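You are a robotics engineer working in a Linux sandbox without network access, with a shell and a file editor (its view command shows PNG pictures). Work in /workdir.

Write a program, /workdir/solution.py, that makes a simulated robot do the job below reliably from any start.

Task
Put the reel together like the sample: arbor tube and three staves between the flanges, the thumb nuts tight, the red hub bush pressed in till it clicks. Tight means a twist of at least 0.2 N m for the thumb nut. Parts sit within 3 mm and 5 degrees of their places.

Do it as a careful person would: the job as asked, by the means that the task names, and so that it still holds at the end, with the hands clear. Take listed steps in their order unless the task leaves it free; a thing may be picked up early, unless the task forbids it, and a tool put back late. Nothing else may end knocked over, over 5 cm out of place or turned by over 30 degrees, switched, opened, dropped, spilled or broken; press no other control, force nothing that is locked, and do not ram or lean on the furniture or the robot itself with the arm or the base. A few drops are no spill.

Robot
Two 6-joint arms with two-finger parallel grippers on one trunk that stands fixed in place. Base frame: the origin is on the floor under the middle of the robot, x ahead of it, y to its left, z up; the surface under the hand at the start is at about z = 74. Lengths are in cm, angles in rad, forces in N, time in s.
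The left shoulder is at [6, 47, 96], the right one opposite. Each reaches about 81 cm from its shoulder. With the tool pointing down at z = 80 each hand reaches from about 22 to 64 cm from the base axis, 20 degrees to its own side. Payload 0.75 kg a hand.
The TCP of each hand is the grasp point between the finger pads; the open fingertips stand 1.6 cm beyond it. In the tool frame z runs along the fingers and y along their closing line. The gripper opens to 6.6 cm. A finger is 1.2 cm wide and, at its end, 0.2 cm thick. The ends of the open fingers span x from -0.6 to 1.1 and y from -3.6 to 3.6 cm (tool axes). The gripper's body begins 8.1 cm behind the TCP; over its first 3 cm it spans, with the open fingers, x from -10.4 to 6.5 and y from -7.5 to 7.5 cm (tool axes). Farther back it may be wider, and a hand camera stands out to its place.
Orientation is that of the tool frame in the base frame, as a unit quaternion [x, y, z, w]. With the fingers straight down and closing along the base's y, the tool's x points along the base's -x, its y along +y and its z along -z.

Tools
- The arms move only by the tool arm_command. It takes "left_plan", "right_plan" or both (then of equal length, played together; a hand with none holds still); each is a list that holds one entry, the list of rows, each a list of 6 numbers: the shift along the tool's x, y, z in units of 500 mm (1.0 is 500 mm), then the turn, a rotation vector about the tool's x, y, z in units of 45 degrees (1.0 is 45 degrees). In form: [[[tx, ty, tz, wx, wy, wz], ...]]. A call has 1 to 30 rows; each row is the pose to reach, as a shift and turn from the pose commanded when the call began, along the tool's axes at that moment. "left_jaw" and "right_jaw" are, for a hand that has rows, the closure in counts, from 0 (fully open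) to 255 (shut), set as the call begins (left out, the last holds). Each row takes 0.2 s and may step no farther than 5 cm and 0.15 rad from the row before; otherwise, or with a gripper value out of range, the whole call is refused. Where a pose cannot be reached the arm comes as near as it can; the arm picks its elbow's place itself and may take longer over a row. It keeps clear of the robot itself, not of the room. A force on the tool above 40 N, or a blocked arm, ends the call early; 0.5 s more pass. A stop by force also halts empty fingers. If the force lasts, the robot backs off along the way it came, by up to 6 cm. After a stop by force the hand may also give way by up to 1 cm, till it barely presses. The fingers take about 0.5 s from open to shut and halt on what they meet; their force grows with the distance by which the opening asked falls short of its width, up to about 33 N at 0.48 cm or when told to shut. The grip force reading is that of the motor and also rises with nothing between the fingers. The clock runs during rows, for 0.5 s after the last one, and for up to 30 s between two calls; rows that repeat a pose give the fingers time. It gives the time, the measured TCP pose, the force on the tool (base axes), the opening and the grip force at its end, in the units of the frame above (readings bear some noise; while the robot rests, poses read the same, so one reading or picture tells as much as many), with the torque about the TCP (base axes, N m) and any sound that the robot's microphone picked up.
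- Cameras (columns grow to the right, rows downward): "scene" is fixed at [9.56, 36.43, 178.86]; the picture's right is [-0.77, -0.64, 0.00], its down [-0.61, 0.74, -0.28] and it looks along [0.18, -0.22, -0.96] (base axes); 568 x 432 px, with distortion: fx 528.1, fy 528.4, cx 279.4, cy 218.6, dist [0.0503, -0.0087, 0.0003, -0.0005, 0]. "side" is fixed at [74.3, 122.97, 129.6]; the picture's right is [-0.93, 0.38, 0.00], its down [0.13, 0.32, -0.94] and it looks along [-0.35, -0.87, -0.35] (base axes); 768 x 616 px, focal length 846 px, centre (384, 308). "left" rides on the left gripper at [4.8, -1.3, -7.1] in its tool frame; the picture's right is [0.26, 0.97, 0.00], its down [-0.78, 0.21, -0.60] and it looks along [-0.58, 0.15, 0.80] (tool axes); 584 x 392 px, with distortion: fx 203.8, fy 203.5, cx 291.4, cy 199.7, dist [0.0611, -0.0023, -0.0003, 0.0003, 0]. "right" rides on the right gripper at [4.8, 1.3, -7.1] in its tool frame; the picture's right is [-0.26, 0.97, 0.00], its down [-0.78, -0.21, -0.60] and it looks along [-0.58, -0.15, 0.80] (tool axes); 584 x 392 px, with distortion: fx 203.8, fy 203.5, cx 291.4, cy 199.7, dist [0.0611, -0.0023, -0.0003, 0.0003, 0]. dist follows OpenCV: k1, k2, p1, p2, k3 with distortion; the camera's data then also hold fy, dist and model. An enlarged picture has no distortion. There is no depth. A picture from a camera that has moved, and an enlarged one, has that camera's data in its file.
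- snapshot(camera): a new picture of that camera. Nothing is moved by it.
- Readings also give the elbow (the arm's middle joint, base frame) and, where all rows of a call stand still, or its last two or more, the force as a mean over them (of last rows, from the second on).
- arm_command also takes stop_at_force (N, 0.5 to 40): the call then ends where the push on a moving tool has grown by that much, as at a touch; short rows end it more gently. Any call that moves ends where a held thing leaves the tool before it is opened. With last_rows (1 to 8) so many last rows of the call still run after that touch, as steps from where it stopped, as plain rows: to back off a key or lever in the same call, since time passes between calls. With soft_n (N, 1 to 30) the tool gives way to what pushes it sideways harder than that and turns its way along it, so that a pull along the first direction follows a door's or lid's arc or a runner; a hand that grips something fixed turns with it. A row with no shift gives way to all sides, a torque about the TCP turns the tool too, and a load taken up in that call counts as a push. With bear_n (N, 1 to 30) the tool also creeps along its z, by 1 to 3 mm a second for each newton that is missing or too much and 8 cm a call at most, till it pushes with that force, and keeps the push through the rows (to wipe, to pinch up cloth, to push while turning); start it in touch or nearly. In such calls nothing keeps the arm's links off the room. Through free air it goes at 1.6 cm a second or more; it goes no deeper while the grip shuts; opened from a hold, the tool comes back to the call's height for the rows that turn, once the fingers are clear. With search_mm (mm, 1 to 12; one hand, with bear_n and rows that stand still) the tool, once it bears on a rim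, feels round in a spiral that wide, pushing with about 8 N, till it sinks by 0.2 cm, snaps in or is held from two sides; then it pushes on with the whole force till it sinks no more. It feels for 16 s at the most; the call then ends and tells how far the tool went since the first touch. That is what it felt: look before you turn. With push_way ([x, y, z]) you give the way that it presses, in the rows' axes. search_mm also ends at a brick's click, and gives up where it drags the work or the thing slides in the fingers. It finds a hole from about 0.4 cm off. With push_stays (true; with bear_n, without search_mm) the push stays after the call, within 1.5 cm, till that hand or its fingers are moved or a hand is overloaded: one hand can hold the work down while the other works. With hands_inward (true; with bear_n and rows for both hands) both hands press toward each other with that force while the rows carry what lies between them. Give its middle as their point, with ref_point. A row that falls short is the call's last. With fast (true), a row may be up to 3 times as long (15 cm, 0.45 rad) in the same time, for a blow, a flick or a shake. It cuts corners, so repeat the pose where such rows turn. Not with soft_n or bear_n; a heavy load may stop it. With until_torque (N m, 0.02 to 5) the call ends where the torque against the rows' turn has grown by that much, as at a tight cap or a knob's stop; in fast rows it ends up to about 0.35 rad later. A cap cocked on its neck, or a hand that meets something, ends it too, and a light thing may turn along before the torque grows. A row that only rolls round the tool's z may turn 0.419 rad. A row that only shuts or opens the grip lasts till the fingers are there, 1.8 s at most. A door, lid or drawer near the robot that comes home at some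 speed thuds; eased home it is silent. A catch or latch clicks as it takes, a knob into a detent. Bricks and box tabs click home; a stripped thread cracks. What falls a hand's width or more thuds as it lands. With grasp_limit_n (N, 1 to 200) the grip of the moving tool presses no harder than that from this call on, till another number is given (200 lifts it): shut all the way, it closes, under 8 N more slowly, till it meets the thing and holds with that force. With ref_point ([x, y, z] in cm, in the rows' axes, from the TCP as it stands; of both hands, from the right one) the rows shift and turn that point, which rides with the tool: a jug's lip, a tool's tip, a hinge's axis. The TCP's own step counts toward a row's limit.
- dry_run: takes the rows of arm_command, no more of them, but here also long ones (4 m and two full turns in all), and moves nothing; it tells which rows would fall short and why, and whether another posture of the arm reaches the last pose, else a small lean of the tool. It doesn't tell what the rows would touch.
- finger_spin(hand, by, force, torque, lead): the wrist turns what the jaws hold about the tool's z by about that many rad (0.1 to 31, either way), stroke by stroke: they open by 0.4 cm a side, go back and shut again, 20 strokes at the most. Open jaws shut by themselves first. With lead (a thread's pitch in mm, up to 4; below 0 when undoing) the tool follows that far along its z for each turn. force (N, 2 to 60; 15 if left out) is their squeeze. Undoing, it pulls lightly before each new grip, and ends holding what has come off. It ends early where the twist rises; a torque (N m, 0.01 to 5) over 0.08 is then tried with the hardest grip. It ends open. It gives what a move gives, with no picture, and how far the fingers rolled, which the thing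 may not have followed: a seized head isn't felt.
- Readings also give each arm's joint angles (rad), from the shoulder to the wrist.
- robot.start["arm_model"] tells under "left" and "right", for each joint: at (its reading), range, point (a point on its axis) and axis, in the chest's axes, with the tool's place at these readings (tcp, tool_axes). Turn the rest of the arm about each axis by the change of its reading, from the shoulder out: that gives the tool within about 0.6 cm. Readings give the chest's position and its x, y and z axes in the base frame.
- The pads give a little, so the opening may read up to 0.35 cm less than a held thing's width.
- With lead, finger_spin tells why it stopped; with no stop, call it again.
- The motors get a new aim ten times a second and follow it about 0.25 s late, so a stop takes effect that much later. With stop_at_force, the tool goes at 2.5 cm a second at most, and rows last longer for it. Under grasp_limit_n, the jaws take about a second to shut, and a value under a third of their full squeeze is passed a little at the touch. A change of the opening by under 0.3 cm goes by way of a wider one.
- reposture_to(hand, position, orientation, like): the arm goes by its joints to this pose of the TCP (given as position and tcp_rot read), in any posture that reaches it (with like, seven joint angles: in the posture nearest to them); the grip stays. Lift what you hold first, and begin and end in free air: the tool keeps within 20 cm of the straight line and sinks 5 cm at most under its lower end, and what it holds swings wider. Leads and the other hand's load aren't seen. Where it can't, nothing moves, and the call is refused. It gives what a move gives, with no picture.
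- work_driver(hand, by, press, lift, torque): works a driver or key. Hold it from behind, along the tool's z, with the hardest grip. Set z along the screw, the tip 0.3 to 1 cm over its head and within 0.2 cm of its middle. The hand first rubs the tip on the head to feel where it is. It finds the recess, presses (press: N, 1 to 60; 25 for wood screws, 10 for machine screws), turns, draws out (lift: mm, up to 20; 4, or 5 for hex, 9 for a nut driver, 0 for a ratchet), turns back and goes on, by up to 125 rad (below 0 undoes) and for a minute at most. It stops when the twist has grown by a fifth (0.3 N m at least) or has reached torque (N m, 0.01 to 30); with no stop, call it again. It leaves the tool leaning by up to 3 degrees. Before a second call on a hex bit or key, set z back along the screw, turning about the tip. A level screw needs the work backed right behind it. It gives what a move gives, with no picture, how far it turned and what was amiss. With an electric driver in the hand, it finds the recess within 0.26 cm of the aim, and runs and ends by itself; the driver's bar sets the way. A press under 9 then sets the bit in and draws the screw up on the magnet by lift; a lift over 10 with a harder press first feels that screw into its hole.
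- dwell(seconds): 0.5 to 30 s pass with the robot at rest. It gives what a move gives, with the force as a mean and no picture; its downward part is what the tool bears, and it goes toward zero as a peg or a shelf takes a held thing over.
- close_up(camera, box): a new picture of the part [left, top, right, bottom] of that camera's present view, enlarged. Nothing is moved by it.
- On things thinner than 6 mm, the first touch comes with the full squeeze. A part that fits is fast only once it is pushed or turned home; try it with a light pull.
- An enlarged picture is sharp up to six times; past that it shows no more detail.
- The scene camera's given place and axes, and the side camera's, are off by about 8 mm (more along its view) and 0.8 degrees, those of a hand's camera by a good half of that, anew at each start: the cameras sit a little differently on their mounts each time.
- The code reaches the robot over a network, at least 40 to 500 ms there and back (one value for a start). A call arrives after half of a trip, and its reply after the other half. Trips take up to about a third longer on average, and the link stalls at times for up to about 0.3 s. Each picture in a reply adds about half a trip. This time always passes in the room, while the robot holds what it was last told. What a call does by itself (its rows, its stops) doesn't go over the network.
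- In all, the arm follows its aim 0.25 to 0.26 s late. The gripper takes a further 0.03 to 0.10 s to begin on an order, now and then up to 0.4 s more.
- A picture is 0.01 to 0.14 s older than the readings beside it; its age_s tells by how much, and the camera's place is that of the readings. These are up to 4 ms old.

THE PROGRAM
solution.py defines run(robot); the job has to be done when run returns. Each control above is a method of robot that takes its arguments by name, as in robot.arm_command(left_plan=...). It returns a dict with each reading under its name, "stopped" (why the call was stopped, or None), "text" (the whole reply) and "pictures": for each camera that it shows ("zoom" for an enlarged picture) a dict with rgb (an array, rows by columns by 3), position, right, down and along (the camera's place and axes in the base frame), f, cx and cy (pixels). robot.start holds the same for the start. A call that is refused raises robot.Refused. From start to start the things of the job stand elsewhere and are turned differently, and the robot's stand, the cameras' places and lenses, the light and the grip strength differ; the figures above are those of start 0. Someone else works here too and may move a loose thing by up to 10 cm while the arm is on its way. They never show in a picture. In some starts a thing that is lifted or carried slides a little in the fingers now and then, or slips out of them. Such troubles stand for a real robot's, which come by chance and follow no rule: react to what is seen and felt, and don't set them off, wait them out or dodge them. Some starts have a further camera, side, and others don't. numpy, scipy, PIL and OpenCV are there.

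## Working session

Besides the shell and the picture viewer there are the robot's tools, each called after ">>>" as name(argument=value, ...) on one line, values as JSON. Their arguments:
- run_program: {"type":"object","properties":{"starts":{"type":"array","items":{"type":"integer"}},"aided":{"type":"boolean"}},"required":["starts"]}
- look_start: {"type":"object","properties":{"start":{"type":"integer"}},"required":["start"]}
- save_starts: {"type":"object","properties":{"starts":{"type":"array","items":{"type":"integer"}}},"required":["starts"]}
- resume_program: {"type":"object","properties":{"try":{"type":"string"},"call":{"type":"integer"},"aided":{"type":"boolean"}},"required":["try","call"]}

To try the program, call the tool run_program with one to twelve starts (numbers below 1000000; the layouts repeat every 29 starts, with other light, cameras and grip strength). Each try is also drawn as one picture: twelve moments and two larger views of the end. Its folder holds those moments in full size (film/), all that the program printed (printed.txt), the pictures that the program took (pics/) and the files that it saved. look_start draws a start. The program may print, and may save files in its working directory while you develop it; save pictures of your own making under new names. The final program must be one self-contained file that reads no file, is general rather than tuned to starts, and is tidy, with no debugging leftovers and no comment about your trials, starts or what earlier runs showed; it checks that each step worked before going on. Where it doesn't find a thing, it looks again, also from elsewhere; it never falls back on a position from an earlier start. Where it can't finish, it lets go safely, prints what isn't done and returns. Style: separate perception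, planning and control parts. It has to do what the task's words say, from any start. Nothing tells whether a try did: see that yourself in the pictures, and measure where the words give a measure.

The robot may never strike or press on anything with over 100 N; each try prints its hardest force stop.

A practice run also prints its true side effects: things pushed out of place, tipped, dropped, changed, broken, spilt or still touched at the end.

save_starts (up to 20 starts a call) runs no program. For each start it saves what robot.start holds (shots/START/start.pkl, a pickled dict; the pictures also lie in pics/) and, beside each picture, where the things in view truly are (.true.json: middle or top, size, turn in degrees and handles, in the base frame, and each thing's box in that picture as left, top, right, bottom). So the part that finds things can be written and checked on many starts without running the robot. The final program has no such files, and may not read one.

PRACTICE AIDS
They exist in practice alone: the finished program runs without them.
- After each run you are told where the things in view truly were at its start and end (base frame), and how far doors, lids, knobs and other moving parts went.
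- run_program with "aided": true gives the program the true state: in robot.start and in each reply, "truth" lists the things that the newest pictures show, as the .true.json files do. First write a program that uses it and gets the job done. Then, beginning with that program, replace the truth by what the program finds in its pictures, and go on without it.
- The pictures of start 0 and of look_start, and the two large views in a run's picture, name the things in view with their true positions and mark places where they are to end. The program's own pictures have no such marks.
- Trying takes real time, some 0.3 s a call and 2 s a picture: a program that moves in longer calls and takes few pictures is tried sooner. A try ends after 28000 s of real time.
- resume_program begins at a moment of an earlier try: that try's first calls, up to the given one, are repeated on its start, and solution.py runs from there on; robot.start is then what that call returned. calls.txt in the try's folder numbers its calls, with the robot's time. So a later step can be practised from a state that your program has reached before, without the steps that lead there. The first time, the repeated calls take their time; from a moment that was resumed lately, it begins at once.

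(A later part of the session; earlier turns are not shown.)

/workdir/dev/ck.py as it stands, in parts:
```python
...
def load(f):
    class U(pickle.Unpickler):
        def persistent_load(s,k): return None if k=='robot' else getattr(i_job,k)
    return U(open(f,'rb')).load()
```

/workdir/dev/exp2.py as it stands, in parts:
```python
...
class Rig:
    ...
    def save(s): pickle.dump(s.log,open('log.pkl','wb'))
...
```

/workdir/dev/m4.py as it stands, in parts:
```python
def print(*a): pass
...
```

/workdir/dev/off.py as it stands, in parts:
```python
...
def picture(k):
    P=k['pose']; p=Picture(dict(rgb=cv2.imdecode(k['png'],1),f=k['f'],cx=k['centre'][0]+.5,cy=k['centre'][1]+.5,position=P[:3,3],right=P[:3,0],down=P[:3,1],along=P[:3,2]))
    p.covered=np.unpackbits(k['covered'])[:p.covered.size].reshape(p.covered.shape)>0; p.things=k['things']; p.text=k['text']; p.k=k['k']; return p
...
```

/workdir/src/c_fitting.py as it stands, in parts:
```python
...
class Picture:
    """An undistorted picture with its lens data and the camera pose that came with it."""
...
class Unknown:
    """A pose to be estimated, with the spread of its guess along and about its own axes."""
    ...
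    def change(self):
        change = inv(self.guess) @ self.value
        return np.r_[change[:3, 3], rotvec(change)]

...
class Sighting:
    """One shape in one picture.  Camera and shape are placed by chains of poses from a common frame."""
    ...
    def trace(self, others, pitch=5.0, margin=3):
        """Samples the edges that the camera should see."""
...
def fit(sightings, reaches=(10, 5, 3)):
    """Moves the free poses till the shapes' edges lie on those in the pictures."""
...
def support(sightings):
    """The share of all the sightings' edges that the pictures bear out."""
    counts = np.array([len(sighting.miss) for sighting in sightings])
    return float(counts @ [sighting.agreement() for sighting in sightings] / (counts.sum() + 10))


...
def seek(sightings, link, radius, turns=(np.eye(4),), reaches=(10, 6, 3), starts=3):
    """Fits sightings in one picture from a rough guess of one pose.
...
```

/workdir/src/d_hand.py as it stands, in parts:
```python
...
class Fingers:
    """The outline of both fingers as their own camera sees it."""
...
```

```bash
cd /workdir && ./S 033 | cut -c1-140 | grep -v snap | head -80; ./L runs/033_start149 | cut -c1-200 | head -80
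```

```text
/workdir/runs/033_start133
[615] RESULT []
/workdir/runs/033_start135
[189] TROUBLE the stave is not where it was
[692] RESULT []
/workdir/runs/033_start139
[652] RESULT []
/workdir/runs/033_start140
[628] RESULT []
/workdir/runs/033_start141
[415] TROUBLE the thumb nut is not where it was
[756] RESULT []
/workdir/runs/033_start142
[649] RESULT []
/workdir/runs/033_start143
[659] RESULT []
/workdir/runs/033_start144
[701] RESULT []
/workdir/runs/033_start146
[207] TROUBLE the arbor tube does not go in
[344] TROUBLE the arbor tube does not go in
[958] RESULT []
/workdir/runs/033_start149
[12] TROUBLE the left camera does not make out its fingers
[21] TROUBLE the left camera does not make out its fingers
[30] TROUBLE the left camera does not make out its fingers
[39] TROUBLE the left camera does not make out its fingers
[48] TROUBLE the left camera does not make out its fingers
[57] TROUBLE the left camera does not make out its fingers
[66] TROUBLE the left camera does not make out its fingers
[75] TROUBLE the left camera does not make out its fingers
[84] TROUBLE the left camera does not make out its fingers
[93] TROUBLE the left camera does not make out its fingers
[94] RESULT ['fit the arbor tube', 'fit the stave', 'fit the stave', 'fit the stave', 'fit the upper flange', 'fit the thumb nut', 'fit the 
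/workdir/runs/033_start151
[438] TROUBLE the thumb nut is not where it was
[668] RESULT []
/workdir/runs/033_start154
[655] RESULT []
runs/033_start149
[1] CHECKPOINT 9 False
[2] sync right True [-0.04 -0.1 0.04 -0. 0. -0. ]
[4] sync left True [ 0.03 -0.01 -0.03 -0. -0. -0. ]
[7] find lower flange [52. 16. 75.] 0.97 0.0
[12] TROUBLE the left camera does not make out its fingers
[13] CHECKPOINT 9 True
[16] find lower flange [52. 16. 75.] 0.97 0.0
[21] TROUBLE the left camera does not make out its fingers
[22] CHECKPOINT 9 True
[25] find lower flange [52. 16. 75.] 0.97 0.0
[30] TROUBLE the left camera does not make out its fingers
[31] CHECKPOINT 9 True
[34] find lower flange [52. 16. 75.] 0.97 0.0
[39] TROUBLE the left camera does not make out its fingers
[40] CHECKPOINT 9 True
[43] find lower flange [52. 16. 75.] 0.97 0.0
[48] TROUBLE the left camera does not make out its fingers
[49] CHECKPOINT 9 True
[52] find lower flange [52. 16. 75.] 0.96 0.0
[57] TROUBLE the left camera does not make out its fingers
[58] CHECKPOINT 9 True
[61] find lower flange [52. 16. 75.] 0.97 0.0
[66] TROUBLE the left camera does not make out its fingers
[67] CHECKPOINT 9 True
[70] find lower flange [52. 16. 75.] 0.97 0.0
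[75] TROUBLE the left camera does not make out its fingers
[76] CHECKPOINT 9 True
[79] find lower flange [52. 16. 75.] 0.97 0.0
[84] TROUBLE the left camera does not make out its fingers
[85] CHECKPOINT 9 True
[88] find lower flange [52. 16. 75.] 0.97 0.0
[93] TROUBLE the left camera does not make out its fingers
[94] RESULT ['fit the arbor tube', 'fit the stave', 'fit the stave', 'fit the stave', 'fit the upper flange', 'fit the thumb nut', 'fit the thumb nut', 'fit the thumb nut
```

```bash
cd /workdir && cat src/d_hand.py; grep -n "make out its fingers" -B45 -A25 src/*.py | cut -c1-160 | sed 's/^src\/[a-z_]*.py-//' ; ls runs/033_start149 runs/033_start149/pics | head -60
```

```text
from c_fitting import *
# ======================================================================
# Model of the arms and hands
# ======================================================================

JOINTS = [0, 1, 3, 4, 5, 6]
FULL_OPENING = 6.6
REACH_MARGIN = 1.3
SHOULDER = (6.0, 47.0)
FARTHEST = 88.0
POINTING_DOWN = np.diag([-1.0, 1.0, -1.0])
PINCH = np.array([0.3, 0.0, 1.3])
TIPS = np.array([0.0, 0.0, 1.58])

# One finger in the tool frame, with y counted from its pad.
FINGER_OUTLINE = np.array([(1.23, 1.1, -0.5), (0.81, 0.156, 1.62), (0.825, 0, 1.575), (-0.16, 0, 1.55),
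                           (-2.19, 0.57, -4)])
FINGER_WEDGE = np.array([(0.82, 0, 1.58), (0.82, 0.16, 1.58), (-0.17, 0, 1.58), (-0.17, 0.16, 1.58),
                         (2, 0.6, -4.5), (2, 2.85, -4.5), (-2.4, 0.6, -4.5), (-2.4, 2.85, -4.5)])
FINGER_ROOT = np.array([(x, y, z) for y in (0.55, 2.95) for x, z in (
    (1.6, -3), (2.35, -3.9), (2.75, -4.4), (2.85, -5), (2.5, -6.4), (-2.4, -4.5), (-3.4, -7.3), (-3, -9.5))])
HAND_BODY = np.array([(x, y, -8.1) for x in np.linspace(-10.4, 6.5, 8) for y in np.linspace(-7.5, 7.5, 7)]
                     + [(x, y, z) for x, z in ((4, -6.3), (6, -7), (-14, -11)) for y in (-2.5, 0, 2.5)])
CAMERA_BACK = np.array([(6, -2.5, -8), (6, 2.5, -8)])
# The upper front edge of the robot's stand, in x and z.
STAND_EDGE = (16.0, 82.0)


class Trouble(Exception):
    """A step did not work out."""


class Misjudged(Trouble):
    """A part lies otherwise than was thought; its pose has been put right, but the plan is void."""


def both_fingers(points, opening):
    return [(points + [0, opening / 2, 0]) * [1, side, 1] for side in (1, -1)]


@functools.cache
def finger_points(opening):
    tip, base = FINGER_WEDGE[:4], FINGER_WEDGE[4:]
    corners = np.concatenate([tip + (base - tip) * share for share in np.linspace(0, 1, 9)])
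    return np.concatenate(both_fingers(np.r_[corners, (corners[1::4] + corners[3::4]) / 2, FINGER_ROOT], opening))


def hand_points(opening):
    """Points on the outside of the hand, in the tool frame."""
    return np.r_[finger_points(opening), HAND_BODY]


def from_stand(tool):
    """How much farther the hand is from the robot's stand than the robot keeps it."""
    def distance(points):
        return np.linalg.norm(np.maximum(apply(tool, points)[:, ::2] - STAND_EDGE, 0), axis=1).min()

    return min(distance(np.r_[finger_points(FULL_OPENING), CAMERA_BACK]) - 2.6, distance(HAND_BODY) - 0.7)


def tool_pose(point, azimuth, lean=0.0, held_at=PINCH):
    """The tool over a point, with its camera facing the azimuth and its fingers leaning that way."""
    turn = rot(UP * azimuth) @ rot((0, -lean, 0)) @ POINTING_DOWN
    return pose(point - turn @ held_at, turn)


def azimuth_of(tool):
    return bearing(np.cross(tool[:3, 1], UP))


class Fingers:
    """The outline of both fingers as their own camera sees it."""

    middle = np.zeros(3)

    def __init__(self, opening):
        self.outlines = both_fingers(FINGER_OUTLINE, opening)

    def edges(self, eye, spacing):
        rows = []
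        for outline in self.outlines:
            for start, end in zip(outline, outline[1:]):
                away = unit(np.cross(end - start, start - eye))
                away *= np.sign(away @ (start - outline.mean(0)))
                count = int(norm(np.cross(end - start, unit(start - eye))) / spacing)
                rows += [np.r_[start + (end - start) * (k + 0.5) / count, unit(end - start), away, 1, 1, 0, BLACK, 0]
                         for k in range(count)]
        return np.array(rows)

    def hides(self, eye, points):
        return np.zeros(len(points), bool)


class Linkage:
    """Kinematics of one arm: the model that the robot gives, with offsets of its joints and its base."""

    def __init__(self, model, chest):
        self.at, self.limits = np.array(model["at"])[JOINTS], np.array(model["range"])[JOINTS]
        self.points = apply(chest, np.array(model["point"])[JOINTS])
        self.axes = unit(np.array(model["axis"])[JOINTS] @ chest[:3, :3].T)
        self.tool = chest @ pose(model["tcp"], squared_up(np.array(model["tool_axes"]).T))
        self.offsets, self.base = np.zeros(6), np.zeros(3)
        self.tried = []
        self.shoulder = self.points[1]
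        self.stretch = norm(self.points[2] - self.points[1]) + norm(self.points[4] - self.points[2])
        self.hand_length = norm(self.tool[:3, 3] - self.points[4])

    def frames(self, joints):
        """The tool's pose, and a point on and the direction of each joint's axis."""
        turn, shift = np.eye(3), self.base
        points, axes = np.empty((6, 3)), np.empty((6, 3))
        for i, angle in enumerate(joints + self.offsets - self.at):
            points[i], axes[i] = turn @ self.points[i] + shift, turn @ self.axes[i]
            turn = turn @ rot(self.axes[i] * angle)
            shift = points[i] - turn @ self.points[i]
        return pose(shift, turn) @ self.tool, points, axes

    def forward(self, joints):
        return self.frames(joints)[0]

    def jacobian(self, joints, point=(0, 0, 0)):
        tool, points, axes = self.frames(joints)
        return tool, np.r_[np.cross(axes, apply(tool, point) - points).T, axes.T]

    def to_wrist(self, tool):
        return tool[:3, 3] - self.hand_length * tool[:3, 2] - self.shoulder - self.base

    def slack(self, tool):
        """How much farther the wrist could well be from the shoulder."""
        return self.stretch - REACH_MARGIN - norm(self.to_wrist(tool))

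    def drawn_in(self, tool):
        """The pose, moved level toward the shoulder as far as is needed to reach it."""
        wrist = self.to_wrist(tool)
        allowed = math.sqrt((self.stretch - REACH_MARGIN + 0.4) ** 2 - wrist[2] ** 2)
        return shifted(tool, -heading(bearing(wrist)) * max(norm(wrist[:2]) - allowed, 0))

    def rough_posture(self, tool):
        """A first guess of the joint readings for a pose, with the elbow up."""
        wrist = self.to_wrist(tool)
        waist = bearing(wrist)
        elbow = 2 * math.acos(min(norm(wrist) / self.stretch, 1)) + 0.2
        shoulder = math.atan2(norm(wrist[:2]), wrist[2]) - elbow / 2
        joints = np.array([np.sign(self.axes[0, 2]) * waist, shoulder, elbow, 0, 0, 0])
        straight, _, axes = self.frames(joints)
        senses = np.sign(np.diag(axes[3:] @ straight[:3, [2, 1, 2]]))
        (_, _, x), (_, _, y), (u, v, z) = straight[:3, :3].T @ tool[:3, :3]
        bend = senses[1]
        joints[3:] = senses * (bearing((bend * x, bend * y)), bend * math.atan2(math.hypot(x, y), z),
                               bearing((-bend * u, bend * v)))
        return joints

    def inverse(self, goal, seed=None):
        """The joint readings for a pose."""
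        joints = self.rough_posture(goal) if seed is None else seed.copy()
        for _ in range(40):
            tool, jacobian = self.jacobian(joints)
            step = np.linalg.solve(jacobian.T @ jacobian + 1e-6 * np.eye(6), jacobian.T @ gap(goal, tool))
            joints += step * min(1, 0.3 / max(np.abs(step).max(), 1e-9))
            if np.abs(step).max() < 1e-3:
                if self.allows(joints, 0.03):
                    return joints
                break
        raise Trouble("a pose is out of reach")

    def allows(self, joints, margin):
        return bool(np.all((joints > self.limits[:, 0] + margin) & (joints < self.limits[:, 1] - margin)))

    def reaches(self, tool):
        """Tells whether a pose can be taken with room to spare."""
        if self.slack(tool) < 0:
            return False
        try:
            joints = self.inverse(tool)
        except Trouble:
            return False
        folded = norm(self.to_wrist(tool)) < 36 and abs(joints[5]) > 1.9
        read = shifted(self.forward(joints - self.offsets), -self.base)
        return self.allows(joints, 0.2) and joints[4] > 0.35 and not folded and from_stand(read) > 0

    def burden(self, joints):
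        """Rough torques on the joints in N m: from the arm's own weight, and from 1 N at the tool."""
        tool, points, axes = self.frames(joints)
        places = np.array([(points[1] + points[2]) / 2, points[2], points[3], points[4], points[5], tool[:3, 3]])
        levers = ((places[None] - points[:, None]) * np.cross(axes, UP)[:, None]).sum(2) / 100
        carried = np.arange(5) >= np.array([0, 0, 2, 4, 4, 5])[:, None]
        return (levers[:, :5] * carried) @ [4, 6, 4, 2, 7], levers[:, 5]
35-            point = apply(inv(self.place()), spot)
36-            flat = point[:2] / max(point[2], 1.0)
37-            half = np.minimum(lens.f * radius / max(point[2], 1.0) * lens.size / lens.size[1], lens.size / 2)
38-            middle = np.clip(lens.centre + lens.f * flat * (1 + self.bulge * flat @ flat), half, lens.size - half)
39-            low, high = np.ceil(middle - half), np.floor(middle + half)
40-        return self.developed(Picture(self.robot.close_up(camera=self.name, box=[*low, *high])["pictures"]["zoom"]))
41-
42-    def developed(self, picture):
43-        picture.pose = self.place()
44-        return picture
45-
46-
47-class HandCamera(Camera):
48-    """A hand's camera.  It also calibrates its own mount and the joint offsets of its arm."""
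49-
50-    def __init__(self, robot, arm):
51-        super().__init__(robot, arm.side)
52-        self.arm = arm
53-        self.given_mount = self.mount = inv(arm.read) @ self.first.given
54-        self.fixes = []
55-
56-    def place(self):
57-        return self.arm.tool @ self.mount
58-
59-    def developed(self, picture):
60-        self.arm.refine(picture.given @ inv(self.given_mount))
61-        picture.pose = self.place()
62-        cover_fingers(picture, self.arm)
63-        return picture
64-
65-    def finger_sighting(self, mount):
66-        picture = self.shoot()
67-        picture.covered[:] = False
68-        return Sighting(picture, [mount], Fingers(self.arm.opening), [])
69-
70-    def calibrate_mount(self):
71-        """Finds where the camera sits from the outline of the fingers, at two openings."""
72-        mount = Unknown(self.given_mount, 0.8, 0.006)
73-        sightings = []
74-        for opening in (3.0, FULL_OPENING):
75-            self.arm.set_opening(opening)
76-            sightings.append(self.finger_sighting(mount))
77-        seek(sightings[1:], mount, 40, reaches=(22, 14, 8, 4))
78-        fit(sightings, (8, 4, 3))
79-        if support(sightings) < 0.5:
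src/f_sight.py:80:            raise Trouble(f"the {self.name} camera does not make out its fingers")
81-        self.mount = mount.value
82-
83-    def take_fix(self, flange):
84-        """Notes the camera's true pose relative to the bare lower flange; tells whether that worked."""
85-        spot = flange[:3, 3] + 3 * UP
86-        picture = self.shoot(spot, 14 + 0.15 * norm(spot - self.place()[:3, 3]))
87-        place = Unknown(picture.pose, 1.5, 0.06)
88-        sighting = Sighting(picture, [place], LOWER, [Unknown(flange)])
89-        score = seek([sighting], place, 0.25 * picture.f, reaches=(20, 14, 8, 5, 3))
90-        show(picture, [sighting], f"fix {score:.2f} {place.doubt()[3:].max():.4f} {place.change().round(2)}")
91-        if score < 0.65:
92-            return False
93-        spread = 0.25 * place.covariance + np.diag(np.repeat([0.04, 0.0015], 3) ** 2)
94-        self.fixes.append((self.arm.joints, inv(flange) @ place.value, np.linalg.inv(np.linalg.cholesky(spread))))
95-        return True
96-
97-    def calibrate_arm(self, flange, doubt):
98-        """Fits the arm's offsets to the fixes; returns the flange's pose that goes with them."""
99-        linkage, first = self.arm.linkage, self.fixes[0][0]
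100-        spreads = np.r_[[0.04] * 6, [0.35] * 3, doubt, doubt, doubt / 50]
101-
102-        def adopt(values):
103-            linkage.offsets, linkage.base = values[:6], values[6:9]
104-            return flange @ upright(values[9], values[10], 0, values[11])
105-
runs/033_start149:
calls.txt
ck_1.pkl
ck_13.pkl
ck_22.pkl
ck_31.pkl
ck_40.pkl
ck_49.pkl
ck_58.pkl
ck_67.pkl
ck_76.pkl
ck_85.pkl
film
film.png
log.txt
notes.pkl
pics
printed.txt
solution.py

runs/033_start149/pics:
000_left.json
000_left.png
000_right.json
000_right.png
000_scene.json
000_scene.png
000_side.json
000_side.png
008_zoom.json
008_zoom.png
009_zoom.json
009_zoom.png
013_zoom.json
013_zoom.png
015_zoom.json
015_zoom.png
019_zoom.json
019_zoom.png
020_zoom.json
020_zoom.png
024_zoom.json
024_zoom.png
026_zoom.json
026_zoom.png
030_zoom.json
030_zoom.png
031_zoom.json
031_zoom.png
035_zoom.json
035_zoom.png
037_zoom.json
037_zoom.png
041_zoom.json
041_zoom.png
042_zoom.json
042_zoom.png
046_zoom.json
046_zoom.png
048_zoom.json
```

```bash
cd /workdir && python -c "
from PIL import Image
ims=[Image.open(f'runs/033_start149/pics/{n}.png') for n in ('013_zoom','015_zoom','000_left','000_right')]
print([i.size for i in ims])
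W=700
ims=[i.resize((W,int(W*i.size[1]/i.size[0]))) for i in ims]
H=ims[0].size[1]
o=Image.new('RGB',(2*W,2*H))
for k,i in enumerate(ims): o.paste(i,((k%2)*W,(k//2)*H))
o.save('view/a.png')"; cat src/c_fitting.py
```

```text
[(584, 391), (584, 391), (584, 392), (584, 392)]
from b_shapes import *
# ======================================================================
# Perception: fitting shapes to the edges in pictures
# ======================================================================


class Picture:
    """An undistorted picture with its lens data and the camera pose that came with it."""

    def __init__(self, data):
        self.rgb = np.ascontiguousarray(data["rgb"], np.uint8)
        self.f = float(data["f"])
        self.centre = np.array([data["cx"], data["cy"]], float) - 0.5
        self.size = np.array(self.rgb.shape[1::-1])
        self.given = pose(data["position"], squared_up(np.c_[data["right"], data["down"], data["along"]]))
        self.pose = self.given
        self.tones = cv2.GaussianBlur(np.log(self.rgb.astype(np.float32) + 40), (0, 0), 0.8)
        self.covered = np.zeros(self.rgb.shape[:2], bool)
        self._edge_maps = None

    def project(self, points):
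        return points[..., :2] / np.maximum(points[..., 2:], 0.05) * self.f + self.centre

    def rays(self, pixels):
        flat = (np.asarray(pixels, float) - self.centre) / self.f
        return np.concatenate([flat, np.ones_like(flat[..., :1])], -1)

    def pixels_of(self, points):
        return self.project(apply(inv(self.pose), points))

    def pixels_per_cm(self, point):
        return self.f / max(apply(inv(self.pose), point)[2], 3.0)

    def point_at(self, pixel, height):
        ray = self.pose[:3, :3] @ self.rays(pixel)
        return self.pose[:3, 3] + ray * (height - self.pose[2, 3]) / min(ray[2], -0.01)

    def shows(self, pixels, margin=3):
        inside = np.all((pixels >= margin) & (pixels <= self.size - 1 - margin), axis=-1)
        column, row = np.clip(np.rint(pixels), 0, self.size - 1).astype(int).T
        return inside & ~self.covered[row, column]

    def sample(self, pixels):
        return cv2.remap(self.tones, pixels.astype(np.float32), None, cv2.INTER_LINEAR, borderMode=cv2.BORDER_REPLICATE)

    def edge_maps(self, pad=120):
        """Padded half-size maps of nearness to an edge, one for each of twelve directions."""
        if self._edge_maps is None:
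            right, down = (cv2.Sobel(self.tones, -1, *order) / 8 for order in ((1, 0), (0, 1)))
            angles = [k * math.pi / 12 for k in range(12)]
            steps = [contrast(right * math.cos(angle) + down * math.sin(angle)) for angle in angles]
            self._edge_maps = []
            for k in range(12):
                size = np.maximum(steps[k] - 1.5 * steps[k - 6] - 0.012, 0) * ~self.covered
                near = cv2.GaussianBlur(cv2.dilate(size / (size + 0.04), np.ones((3, 3))), (0, 0), 1.5)
                self._edge_maps.append(np.pad(near[::2, ::2], pad))
        return self._edge_maps, pad


class Unknown:
    """A pose to be estimated, with the spread of its guess along and about its own axes."""

    def __init__(self, guess, shift=0.0, turn=0.0, covariance=0.0):
        self.guess, self.value = guess.copy(), guess.copy()
        self.covariance = np.diag(np.r_[np.ones(3) * shift, np.ones(3) * turn] ** 2 + 1e-10) + covariance
        self.stiffness = np.linalg.inv(self.covariance)
        self.free = self.covariance.max() > 1e-9

    def change(self):
        change = inv(self.guess) @ self.value
        return np.r_[change[:3, 3], rotvec(change)]

    def surprise(self):
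        return float(self.change() @ self.stiffness @ self.change())

    def doubt(self):
        return np.sqrt(np.diag(self.covariance))


def chained(chain):
    result = np.eye(4)
    for link in chain:
        result = result @ link.value
    return result


class Sighting:
    """One shape in one picture.  Camera and shape are placed by chains of poses from a common frame."""

    CANDIDATES = 4

    def __init__(self, picture, camera, shape, place, used=True):
        self.picture, self.camera, self.shape, self.place, self.used = picture, camera, shape, place, used
        self.edges = np.zeros((0, 14))
        self.miss = np.zeros(0)

    def in_camera(self):
        return inv(chained(self.camera)) @ chained(self.place)

    def trace(self, others, pitch=5.0, margin=3):
        """Samples the edges that the camera should see."""
        frame = self.in_camera()
        eye = inv(frame)[:3, 3]
        edges = self.shape.edges(eye, pitch * norm(eye - self.shape.middle) / self.picture.f)
        points = apply(frame, edges[:, :3] + 0.012 * edges[:, 6:9])
        keep = (points[:, 2] > 0.5) & self.picture.shows(self.picture.project(points), margin)
        edges, points = edges[keep], points[keep]
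        for other in others:
            if other.picture is self.picture and len(edges):
                back = inv(other.in_camera())
                keep = ~other.shape.hides(back[:3, 3], apply(back, points))
                edges, points = edges[keep], points[keep]
        self.edges = edges
        self.pixels, self.across = self.outline(frame)

    def outline(self, frame):
        """Pixels of the sampled edges, and their normals pointing out of the shape."""
        pixels, ahead, outside = (self.picture.project(apply(frame, self.edges[:, :3] + step))
                                  for step in (0, 0.01 * self.edges[:, 3:6], 0.01 * self.edges[:, 6:9]))
        across = unit((ahead - pixels)[:, ::-1] * [1, -1])
        return pixels, across * np.where(((outside - pixels) * across).sum(1) < 0, -1, 1)[:, None]

    def search(self, reach):
        """Finds the strongest steps in tone across each sampled edge."""
        offsets = np.arange(-reach - 2, reach + 2.01, 1.0)
        line = self.pixels[:, None] + offsets[:, None] * self.across[:, None]
        along = 1.5 * self.across[:, None, ::-1] * [1, -1]
        left, middle, right = (self.picture.sample(line + k * along) for k in (-1, 0, 1))
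        tones = (left + middle + right) / 3
        step = (tones[:, 2:] - tones[:, :-2]) / 2
        size = contrast(step)
        sideways = contrast((right - left)[:, 1:-1] / 3)
        low, peak, high = size[:, :-2], size[:, 1:-1], size[:, 2:]
        found = (peak > low) & (peak >= high) & (peak > 0.018) & (peak > 1.5 * sideways[:, 1:-1])
        worth = found * peak / (peak + 0.06) * self.plausible(step[:, 1:-1])
        where = offsets[2:-2] + 0.5 * (high - low) / np.maximum(2 * peak - low - high, 1e-6) * found
        best = np.argsort(-worth, axis=1)[:, :self.CANDIDATES]
        self.worth = np.take_along_axis(worth, best, 1)
        self.where = np.take_along_axis(where, best, 1)

    def plausible(self, step):
        """Weighs steps by whether they go the way they should where the material ends."""
        expected = LEAVING[self.edges[:, 12].astype(int)] * self.edges[:, 10:11]
        return np.where((step * expected[:, None]).sum(2) < -0.004, 0.15, 1.0)

    def match(self, scale):
        """Residuals in pixels and weights of the candidates that suit the present poses best."""
        moved = ((self.picture.project(apply(self.in_camera(), self.edges[:, :3])) - self.pixels) * self.across).sum(1)
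        miss = self.where - moved[:, None]
        weight = self.worth / (1 + (miss / scale) ** 2) ** 2
        best = weight.argmax(1)[:, None]
        self.weight = np.take_along_axis(weight, best, 1)[:, 0] * self.edges[:, 9]
        self.miss = np.where(self.weight > 0, np.take_along_axis(miss, best, 1)[:, 0], 99.0)

    def slopes(self):
        """For each free pose in the chains: how the edges move across themselves as it changes."""
        points = apply(self.in_camera(), self.edges[:, :3])
        pull = np.c_[self.across, -(self.across * points[:, :2]).sum(1) / points[:, 2]] * self.picture.f / points[:, 2:]
        for sign, chain in ((-1, self.camera), (1, self.place)):
            for i, link in enumerate(chain):
                if link.free:
                    back = inv(chained(chain[:i + 1])) @ chained(self.camera)
                    local = pull @ back[:3, :3].T
                    yield link, sign * np.c_[local, np.cross(apply(back, points), local)]

    def tolerance(self):
        """How far, in pixels, a true edge may lie from the model's."""
        return 0.9 + 0.02 * self.picture.f / norm(apply(self.in_camera(), self.shape.middle))

    def agreement(self):
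        """The share of the expected edges that the picture bears out."""
        if len(self.miss) < 8:
            return 0.0
        return float(np.average(np.abs(self.miss) < 1.3 * self.tolerance(), weights=self.edges[:, 9]))


LEAVING = np.array([{"wood": (-1, 0.5, 0.5), "black": (0.3, 0.3, 0.3), "red": (-1, 1, 0)}.get(name, (0, 0, 0))
                    for name in MATERIALS])


def contrast(step):
    """Size of a step in log tones; a change of hue counts for more than one of brightness."""
    grey = step.mean(-1)
    return np.sqrt(grey ** 2 + 2.5 * ((step - grey[..., None]) ** 2).sum(-1))


def free_links(sightings):
    return list({id(link): link for s in sightings for link in s.camera + s.place if link.free}.values())


def traced(sightings, pitch=4.0):
    """Those of the sightings that are to be fitted and have edges in view."""
    for sighting in sightings:
        sighting.miss = np.zeros(0)
        if sighting.used:
            sighting.trace(sightings, pitch)
    return [sighting for sighting in sightings if sighting.used and len(sighting.edges)]


def improve(active, links, slack):
    """One robust Gauss-Newton step on the free poses."""
    slot = {id(link): slice(6 * i, 6 * i + 6) for i, link in enumerate(links)}
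    matrix, vector = np.zeros((6 * len(links),) * 2), np.zeros(6 * len(links))
    for sighting in active:
        scale = max(slack, sighting.tolerance())
        sighting.match(scale)
        rows = np.zeros((len(sighting.edges), len(vector)))
        for link, slope in sighting.slopes():
            rows[:, slot[id(link)]] += slope
        weighted = rows.T * sighting.weight / scale ** 2
        matrix += weighted @ rows
        vector += weighted @ sighting.miss
    for link in links:
        own = slot[id(link)]
        matrix[own, own] += link.stiffness
        vector[own] -= link.stiffness @ link.change()
    covariance = np.linalg.inv(matrix)
    change = covariance @ vector
    for link in links:
        own = slot[id(link)]
        link.value = link.value @ pose(change[own][:3], rot(change[own][3:]))
        link.covariance = covariance[own, own]


def fit(sightings, reaches=(10, 5, 3)):
    """Moves the free poses till the shapes' edges lie on those in the pictures."""
    links = free_links(sightings)
    for reach in reaches:
        active = traced(sightings)
        for sighting in active:
            sighting.search(int(reach + sighting.tolerance()))
        for share in (0.6, 0.45, 0.3, 0.22, 0.15) if links else ():
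            improve(active, links, share * reach)
        for sighting in active:
            sighting.match(sighting.tolerance())


def support(sightings):
    """The share of all the sightings' edges that the pictures bear out."""
    counts = np.array([len(sighting.miss) for sighting in sightings])
    return float(counts @ [sighting.agreement() for sighting in sightings] / (counts.sum() + 10))


def best_shifts(active, radius, count):
    """Scores and pixel shifts at which the traced edges of one picture meet the most edges."""
    maps, pad = active[0].picture.edge_maps()
    pixels, across = (np.concatenate([getattr(s, name) for s in active]) for name in ("pixels", "across"))
    weights = np.concatenate([s.edges[:, 9] for s in active])
    directions = np.rint(np.arctan2(across[:, 1], across[:, 0]) / math.pi * len(maps)).astype(int) % len(maps)
    half = int(min(radius / 2, pad - 1))
    score = np.zeros((2 * half + 1,) * 2, np.float32)
    for (column, row), direction, weight in zip(np.rint(pixels / 2).astype(int) + pad, directions, weights):
        score += np.float32(weight) * maps[direction][row - half:row + half + 1, column - half:column + half + 1]
    score /= weights.sum() + 5
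    found = []
    for _ in range(count):
        row, column = np.unravel_index(score.argmax(), score.shape)
        found.append((float(score[row, column]), 2.0 * np.array([column - half, row - half])))
        score[max(row - 3, 0):row + 4, max(column - 3, 0):column + 4] = -1
    return found


def slide(active, links, shift):
    """Changes the free poses so that the traced edges move by a shift in pixels."""
    for sighting in active:
        sighting.where, sighting.worth = (sighting.across @ shift)[:, None], np.ones((len(sighting.edges), 1))
    for slack in (max(norm(shift), 4), max(norm(shift) / 3, 4), 4):
        improve(active, links, slack)


def merit(sightings):
    """A measure to choose among rival fits: edges that are found count for it, and missing ones against it."""
    return sum((s.weight - 0.15 * s.edges[:, 9]).sum() for s in sightings if len(s.miss))


def seek(sightings, link, radius, turns=(np.eye(4),), reaches=(10, 6, 3), starts=3):
    """Fits sightings in one picture from a rough guess of one pose.

    Each turn of that pose is tried at all shifts within a radius in pixels, and the best are fitted.
    """
    links = free_links(sightings)

    def state():
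        return [each.value for each in links]

    def restore(values):
        for each, value in zip(links, values):
            each.value = value

    trials, first, middle = [], state(), link.value
    for turn in turns:
        link.value = middle @ turn
        active = traced(sightings)
        if active:
            trials += [(score, shift, state()) for score, shift in best_shifts(active, radius, 2)]
    fits = []
    for _, shift, values in sorted(trials, key=lambda trial: -trial[0])[:starts] + [(0, np.zeros(2), first)]:
        restore(values)
        slide(traced(sightings), links, shift)
        fit(sightings, reaches)
        fits.append((merit(sightings) - link.surprise(), state()))
    restore(max(fits, key=lambda result: result[0])[1])
    fit(sightings, (3,))
    return support(sightings)


def fan(axis, extent, step, pivot=(0, 0, 0)):
    """Turns about an axis through a pivot, either way."""
    count = round(extent / step)
    return [pose(pivot, rot(np.multiply(axis, step * k))) @ inv(pose(pivot)) for k in range(-count, count + 1)]
```

View /workdir/view/a.png

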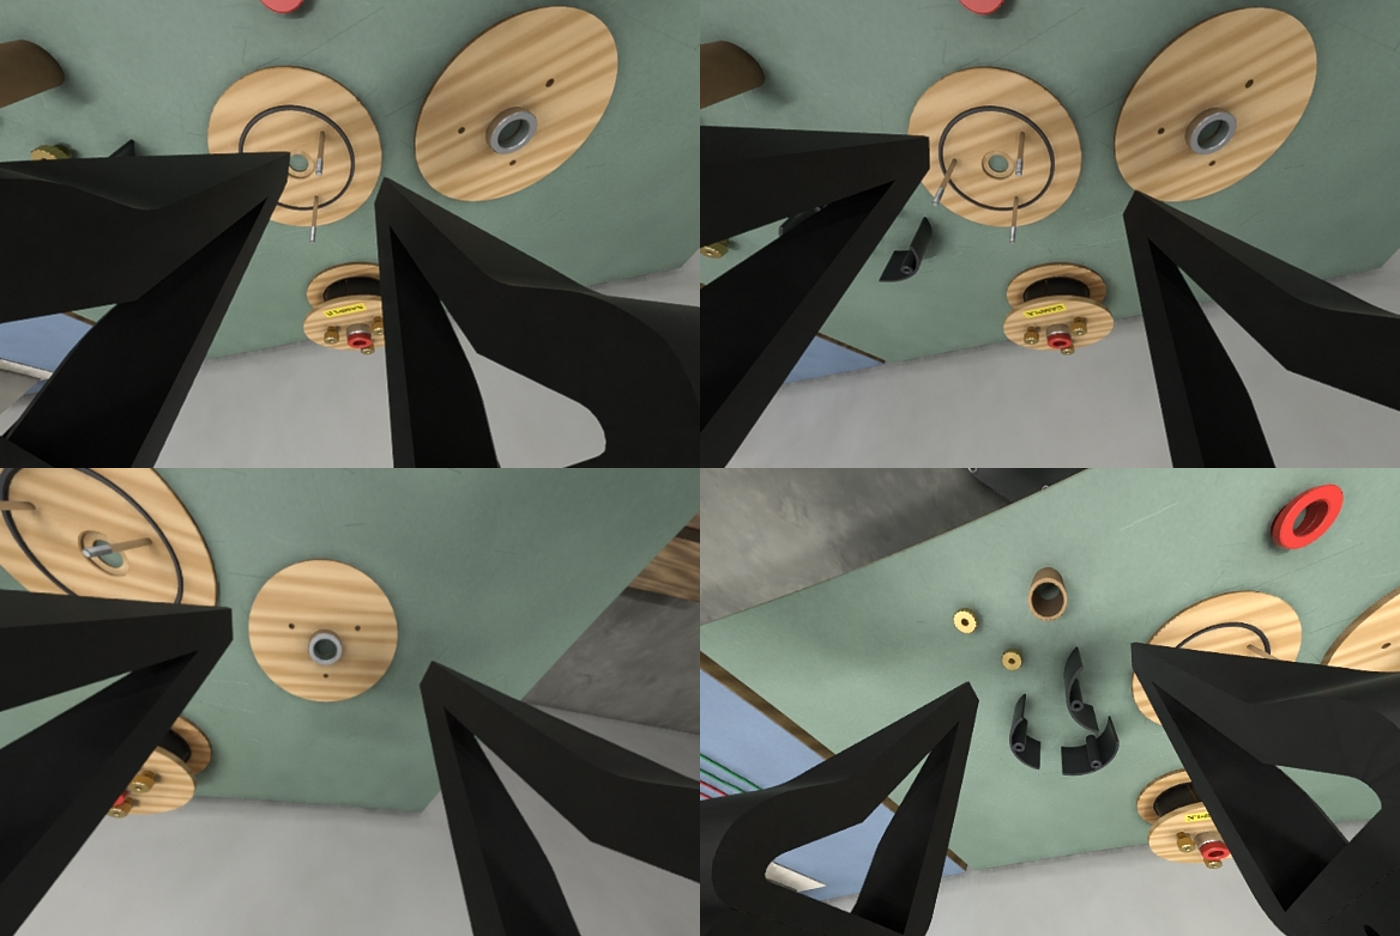

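```bash
cd /workdir && cat dev/off.py; sed -n 1,34p src/f_sight.py; cat runs/033_start149/pics/013_zoom.json; head -20 runs/033_start149/calls.txt | cut -c1-200; ls dev
```

```text
from viz import *; from g_planning import *; import pickle,glob,builtins
builtins.say=lambda*a:print(*a); builtins.note=lambda*a,**k:None
SHOWN=[]
def _show(p,S,t=''): SHOWN.append((p,list(S),t))
builtins.show=_show
SHAPES={s.name:s for s in(LOWER,UPPER,TUBE,STAVE,NUT,BUSH)}
def rundir(d=None):
    return sorted(glob.glob('/workdir/runs/%s*'%(d or '')))[-1]
def notes(d=None): return pickle.load(open(rundir(d)+'/notes.pkl','rb'))
def picture(k):
    P=k['pose']; p=Picture(dict(rgb=cv2.imdecode(k['png'],1),f=k['f'],cx=k['centre'][0]+.5,cy=k['centre'][1]+.5,position=P[:3,3],right=P[:3,0],down=P[:3,1],along=P[:3,2]))
    p.covered=np.unpackbits(k['covered'])[:p.covered.size].reshape(p.covered.shape)>0; p.things=k['things']; p.text=k['text']; p.k=k['k']; return p
def pics(d=None): return {k['k']:k for kind,n,k in notes(d) if kind=='pic'}
def sights(p):
    S=[Sighting(p,[Unknown(p.pose)],SHAPES[n],[Unknown(T)]) for n,T,G,u in p.things]; fit(S,(3,)); return S
def crop(p,S,c,r,size=600,gamma=.6,text=None):
    q=p.pixels_of(c); h=r*p.pixels_per_cm(c); s=size/(2*h)
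    M=np.array([[s,0,size/2-s*q[0]],[0,s,size/2-s*q[1]]]); im=cv2.warpAffine((255*(p.rgb[...,::-1]/255.)**gamma).astype(np.uint8),M,(size,size),flags=cv2.INTER_CUBIC)
    for x in S:
        if x.picture is p and len(x.edges):
            px,_=x.outline(x.in_camera()); ok=np.abs(x.miss)<1.3*x.tolerance() if len(x.miss)==len(px) else np.zeros(len(px),bool)
            for a,o in zip(px*s+M[:,2],ok): cv2.circle(im,tuple((a*8).round().astype(int).tolist()),12,(0,255,0) if o else (255,0,255),-1,cv2.LINE_AA,3)
    if text: cv2.putText(im,text,(4,16),0,0.5,(0,255,255),1)
    return im
if __name__=='__main__':
    # off.py RUN radius k... : crops around the origin of the last thing
    P=pics(sys.argv[1].strip('-')); ims=[]
    for k in sys.argv[3:]:
        p=picture(P[int(k)]); ims.append(crop(p,sights(p),p.things[-1][1][:3,3],float(sys.argv[2]),text=k))
    mont(ims,min(len(ims),2 if len(ims)<5 else 3),'/workdir/view/a.png',1 if len(ims)<5 else .7)
from e_finding import *
# ======================================================================
# Perception: the cameras and the state of the bench
# ======================================================================


def cover_fingers(picture, arm):
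    """Marks the pixels that an arm's fingers hide."""
    covered = picture.covered.astype(np.uint8)
    for points in both_fingers(FINGER_WEDGE, arm.opening) + both_fingers(FINGER_ROOT, arm.opening):
        corners = cv2.convexHull(np.rint(picture.pixels_of(apply(arm.tool, points))).astype(np.int32))
        cv2.fillConvexPoly(covered, corners, 1)
        cv2.polylines(covered, [corners], True, 1, 4 + int(picture.f / 100))
    picture.covered = covered > 0


class Camera:
    """A camera that is fixed in the room."""

    def __init__(self, robot, name):
        self.robot, self.name = robot, name
        lens = robot.start["pictures"][name]
        self.first = Picture(lens)
        self.bulge = lens.get("dist", [0])[0]
        self.offset = np.zeros(3)

    def place(self):
        return shifted(self.first.given, self.offset)

    def shoot(self, spot=None, radius=0.0):
        """A picture of the whole view, or an enlarged one of a ball around a spot."""
        lens = self.first
        low, high = np.zeros(2), lens.size.astype(float)
        if spot is not None:
{"position": [37.34, 24.27, 103.81], "right": [0.3313, 0.9431, -0.0267], "down": [0.6984, -0.226, 0.6791], "along": [0.6345, -0.2437, -0.7335], "f": 213.4, "cx": 291.7, "cy": 198.9, "age_s": 0.096}1 1.2 s dwell
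2 2.1 s reposture_to
3 7.3 s arm_command
4 8.2 s reposture_to
5 13.5 s arm_command
6 13.7 s close_up
7 14.1 s close_up
8 19.3 s arm_command
9 20.8 s arm_command
10 20.9 s close_up
11 22.5 s arm_command
12 22.6 s close_up
13 24.1 s dwell
14 29.0 s arm_command
15 29.1 s close_up
16 29.5 s close_up
17 34.7 s arm_command
18 36.2 s arm_command
19 36.4 s close_up
20 37.9 s arm_command
an1.py
an2.py
an4.py
an5.py
an6.py
an7.py
an8.py
an9.py
cam1.py
cam2.py
ck.py
col1.py
col2.py
det1.py
devkit.py
exp1.py
exp2.py
exp3.py
exp4.py
exp5.py
exp_base.py
fin0.py
fin1.py
fin2.py
flip.py
geo1.py
kin0.py
lint.py
logs.py
m1.py
m2.py
m3.py
m4.py
mm.py
off.py
old_arm.py
over.py
reach.py
reg.py
t1.py
t2.py
viz.py
```

```bash
cd /workdir && cat dev/ck.py dev/devkit.py dev/m3.py; grep -n "def set_opening" -A22 src/h_arm.py; grep -n "opening" src/h_arm.py | head -30
```

```text
import sys; sys.path+=['/workdir/dev']
from off import *
import i_job,pickle
from i_job import *
def load(f):
    class U(pickle.Unpickler):
        def persistent_load(s,k): return None if k=='robot' else getattr(i_job,k)
    return U(open(f,'rb')).load()
import pickle, base64, zlib, traceback
np.set_printoptions(precision=3,suppress=True,linewidth=200)
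class _D: n=0; k=0; log=[]; notes=[]; last=None; truth=None
def say(*a):
    _D.log.append('[%d] '%_D.n+' '.join(str(x) for x in a))
def note(kind,**k): _D.notes.append((kind,_D.n,k))
def show(picture,sightings,text=''):
    sc=2
    im=cv2.resize(picture.rgb[...,::-1],None,fx=sc,fy=sc,interpolation=cv2.INTER_CUBIC)
    for s in sightings:
        if s.picture is picture and len(s.edges):
            px,_=s.outline(s.in_camera())
            ok=np.abs(s.miss)<1.3*s.tolerance() if len(s.miss)==len(px) else None
            for i,p in enumerate(px):
                if abs(p).max()<3000: cv2.circle(im,tuple((((p+0.5)*sc-0.5)*8).round().astype(int).tolist()),10,(255,255,0) if ok is None else (0,255,0) if ok[i] else (255,0,255),-1,cv2.LINE_AA,3)
    _D.k+=1; cv2.putText(im,'%d %s'%(_D.k,text[:40]),(4,24),0,0.9,(0,0,255),2)
    cv2.imwrite('v%03d.jpg'%_D.k,im); say('v%d'%_D.k,text)
    note('pic',k=_D.k,png=cv2.imencode('.png',picture.rgb)[1],pose=picture.pose,f=picture.f,centre=picture.centre,covered=np.packbits(picture.covered),text=text,
         things=[(getattr(s.shape,'name','fingers'),chained(s.place),np.linalg.multi_dot([np.eye(4),np.eye(4)]+[l.guess for l in s.place]),s.used) for s in sightings])
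class Spy:
    def __init__(s,r): s.r=r; s.start=r.start; s.Refused=r.Refused
    def __getstate__(s): return {}
    def __getattr__(s,name):
        if name.startswith('_') or name=='r': raise AttributeError(name)
        def call(**k):
            _D.n+=1; r=getattr(s.r,name)(**k); _D.last=r
            if r.get('truth'): _D.truth=r['truth']
            if r.get('stopped'): say('STOP',name,r['stopped'])
            ex={a:b for a,b in r.items() if not a.startswith(('left_','right_','chest','pictures','text','truth','time_s','stopped','stops so','left joints','right joints'))}
            if ex and name!='close_up': say('EXTRA',name,ex)
            return r
        return call
def truth(*names):
    if not _D.truth: return
    say('  TRUE',*['%s %s %s %s;'%(t['name'].split()[-1 if 'flange' not in t['name'] else 0],t['centre'],t['yaw'],t.get('tilt') or '') for t in _D.truth or [] if not names or any(n in t['name'] for n in names)])
_SH=dict(LOWER=LOWER,UPPER=UPPER,TUBE=TUBE,STAVE=STAVE,NUT=NUT,BUSH=BUSH)
def _names(): return {**_SH,**{k:v for k,v in globals().items() if isinstance(v,type) and v.__module__==Job.__module__}}
class _P(pickle.Pickler):
    def persistent_id(s,o):
        if isinstance(o,Spy): return 'robot'
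        if isinstance(o,(Shape,type)):
            for k,v in _names().items():
                if v is o: return k
def checkpoint(job,name):
    for c in [job.scene,*job.cameras.values()]: c.first.rgb=c.first.tones=c.first.covered=None
    a=job.right; job.robot.dwell(seconds=0.5)
    with open('ck_%d.pkl'%_D.n,'wb') as f: _P(f).dump(job)
    say('CHECKPOINT',name)
def restore(robot):
    import io
    class U(pickle.Unpickler):
        def persistent_load(s,k): return robot if k=='robot' else _names()[k]
    _D.n=RESUME_AT
    return U(io.BytesIO(zlib.decompress(base64.b64decode(RESUME)))).load()
def run(robot):
    robot=Spy(robot)
    try: main(robot, restore(robot) if 'RESUME' in globals() else None)
    except Exception: say(traceback.format_exc())
    open('log.txt','w').write('\n'.join(_D.log)+'\n'); pickle.dump(_D.notes,open('notes.pkl','wb'))
def print(*a): pass
def main(robot,job):
    job=job or Job(robot)
    try: job.work()
    except Exception: say(traceback.format_exc())
    job.finish()
165:    def set_opening(self, opening):
166-        self.send([self.command] * 3, opening)
167-
168-    def roll(self, angle, step=0.4, **options):
169-        """Turns the last joint alone; tells whether it went all the way."""
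170-        count = int(abs(angle) / step) + 1
171-        return self.send([self.command @ upright(0, 0, 0, angle * k / count) for k in range(count + 1)], **options)
172-
173-    def press(self, force):
174-        """Bears down on what the tool touches."""
175-        if not self.in_step:
176-            self.synchronise()
177-        goal = self.rest_command(force)
178-        count = int(norm(gap(goal, self.command)[:3]) / 0.6) + 1
179-        self.send([between(self.command, goal, (k + 1) / count) for k in range(count)] + [goal])
180-
181-    def park(self):
182-        """Folds the arm in over the robot's own stand, out of the scene camera's way."""
183-        inward = -math.copysign(1.7, self.linkage.shoulder[1])
184-        goal = tool_pose(self.linkage.shoulder + 25 * heading(inward) + 2 * UP, inward)
185-        if norm(gap(goal, self.tool)) > 2:
186-            self.travel(goal)
187-
38:    def opening(self):
71:    def send(self, commands, opening=None, **options):
73:        if opening is not None:
74:            options[f"{self.side}_jaw"] = int(np.clip(round(255 * (1 - opening / FULL_OPENING)), 0, 255))
88:            if self.held and self.opening < 0.15:
165:    def set_opening(self, opening):
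166:        self.send([self.command] * 3, opening)
```

```bash
cd /workdir && cat > /tmp/t.py <<'E'
import sys; sys.path+=['/workdir/dev','/workdir/src','/workdir']
from ck import *
import json
job=load('runs/033_start149/ck_13.pkl')
cam=job.cameras['left'] if 'left' in job.cameras else [c for c in job.cameras.values() if c.name=='left'][0]
print(cam.given_mount, cam.arm.opening)
def pic(n):
    d=json.load(open(f'runs/033_start149/pics/{n}_zoom.json')); d['rgb']=cv2.imread(f'runs/033_start149/pics/{n}_zoom.png')[...,::-1]; return Picture(d)
mount=Unknown(cam.given_mount,0.8,0.006)
S=[Sighting(pic(n),[mount],Fingers(o),[]) for n,o in(('013',3.0),('015',cam.arm.opening))]
def draw(S):
    out=[]
    for s in S:
        s.trace([]); im=s.picture.rgb[...,::-1].copy()
        for p in s.pixels: cv2.circle(im,tuple(p.round().astype(int).tolist()),1,(0,255,0),-1)
        out.append(im)
    return np.hstack(out)
a=draw(S)
print(seek(S[1:],mount,40,reaches=(22,14,8,4)),mount.change())
fit(S,(8,4,3)); print(support(S),mount.change())
b=draw(S)
cv2.imwrite('view/a.png',np.vstack([a,b]))
E
python /tmp/t.py
```

```text
[[ 0.255 -0.775 -0.578  4.768]
 [ 0.967  0.205  0.152 -1.167]
 [ 0.    -0.598  0.801 -7.124]
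 [ 0.     0.     0.     1.   ]] 6.6
0.5353535353535354 [ 0.12   0.679  0.077  0.     0.    -0.002]
0.3870967741935484 [ 0.167  0.603  0.236 -0.    -0.001 -0.001]
```

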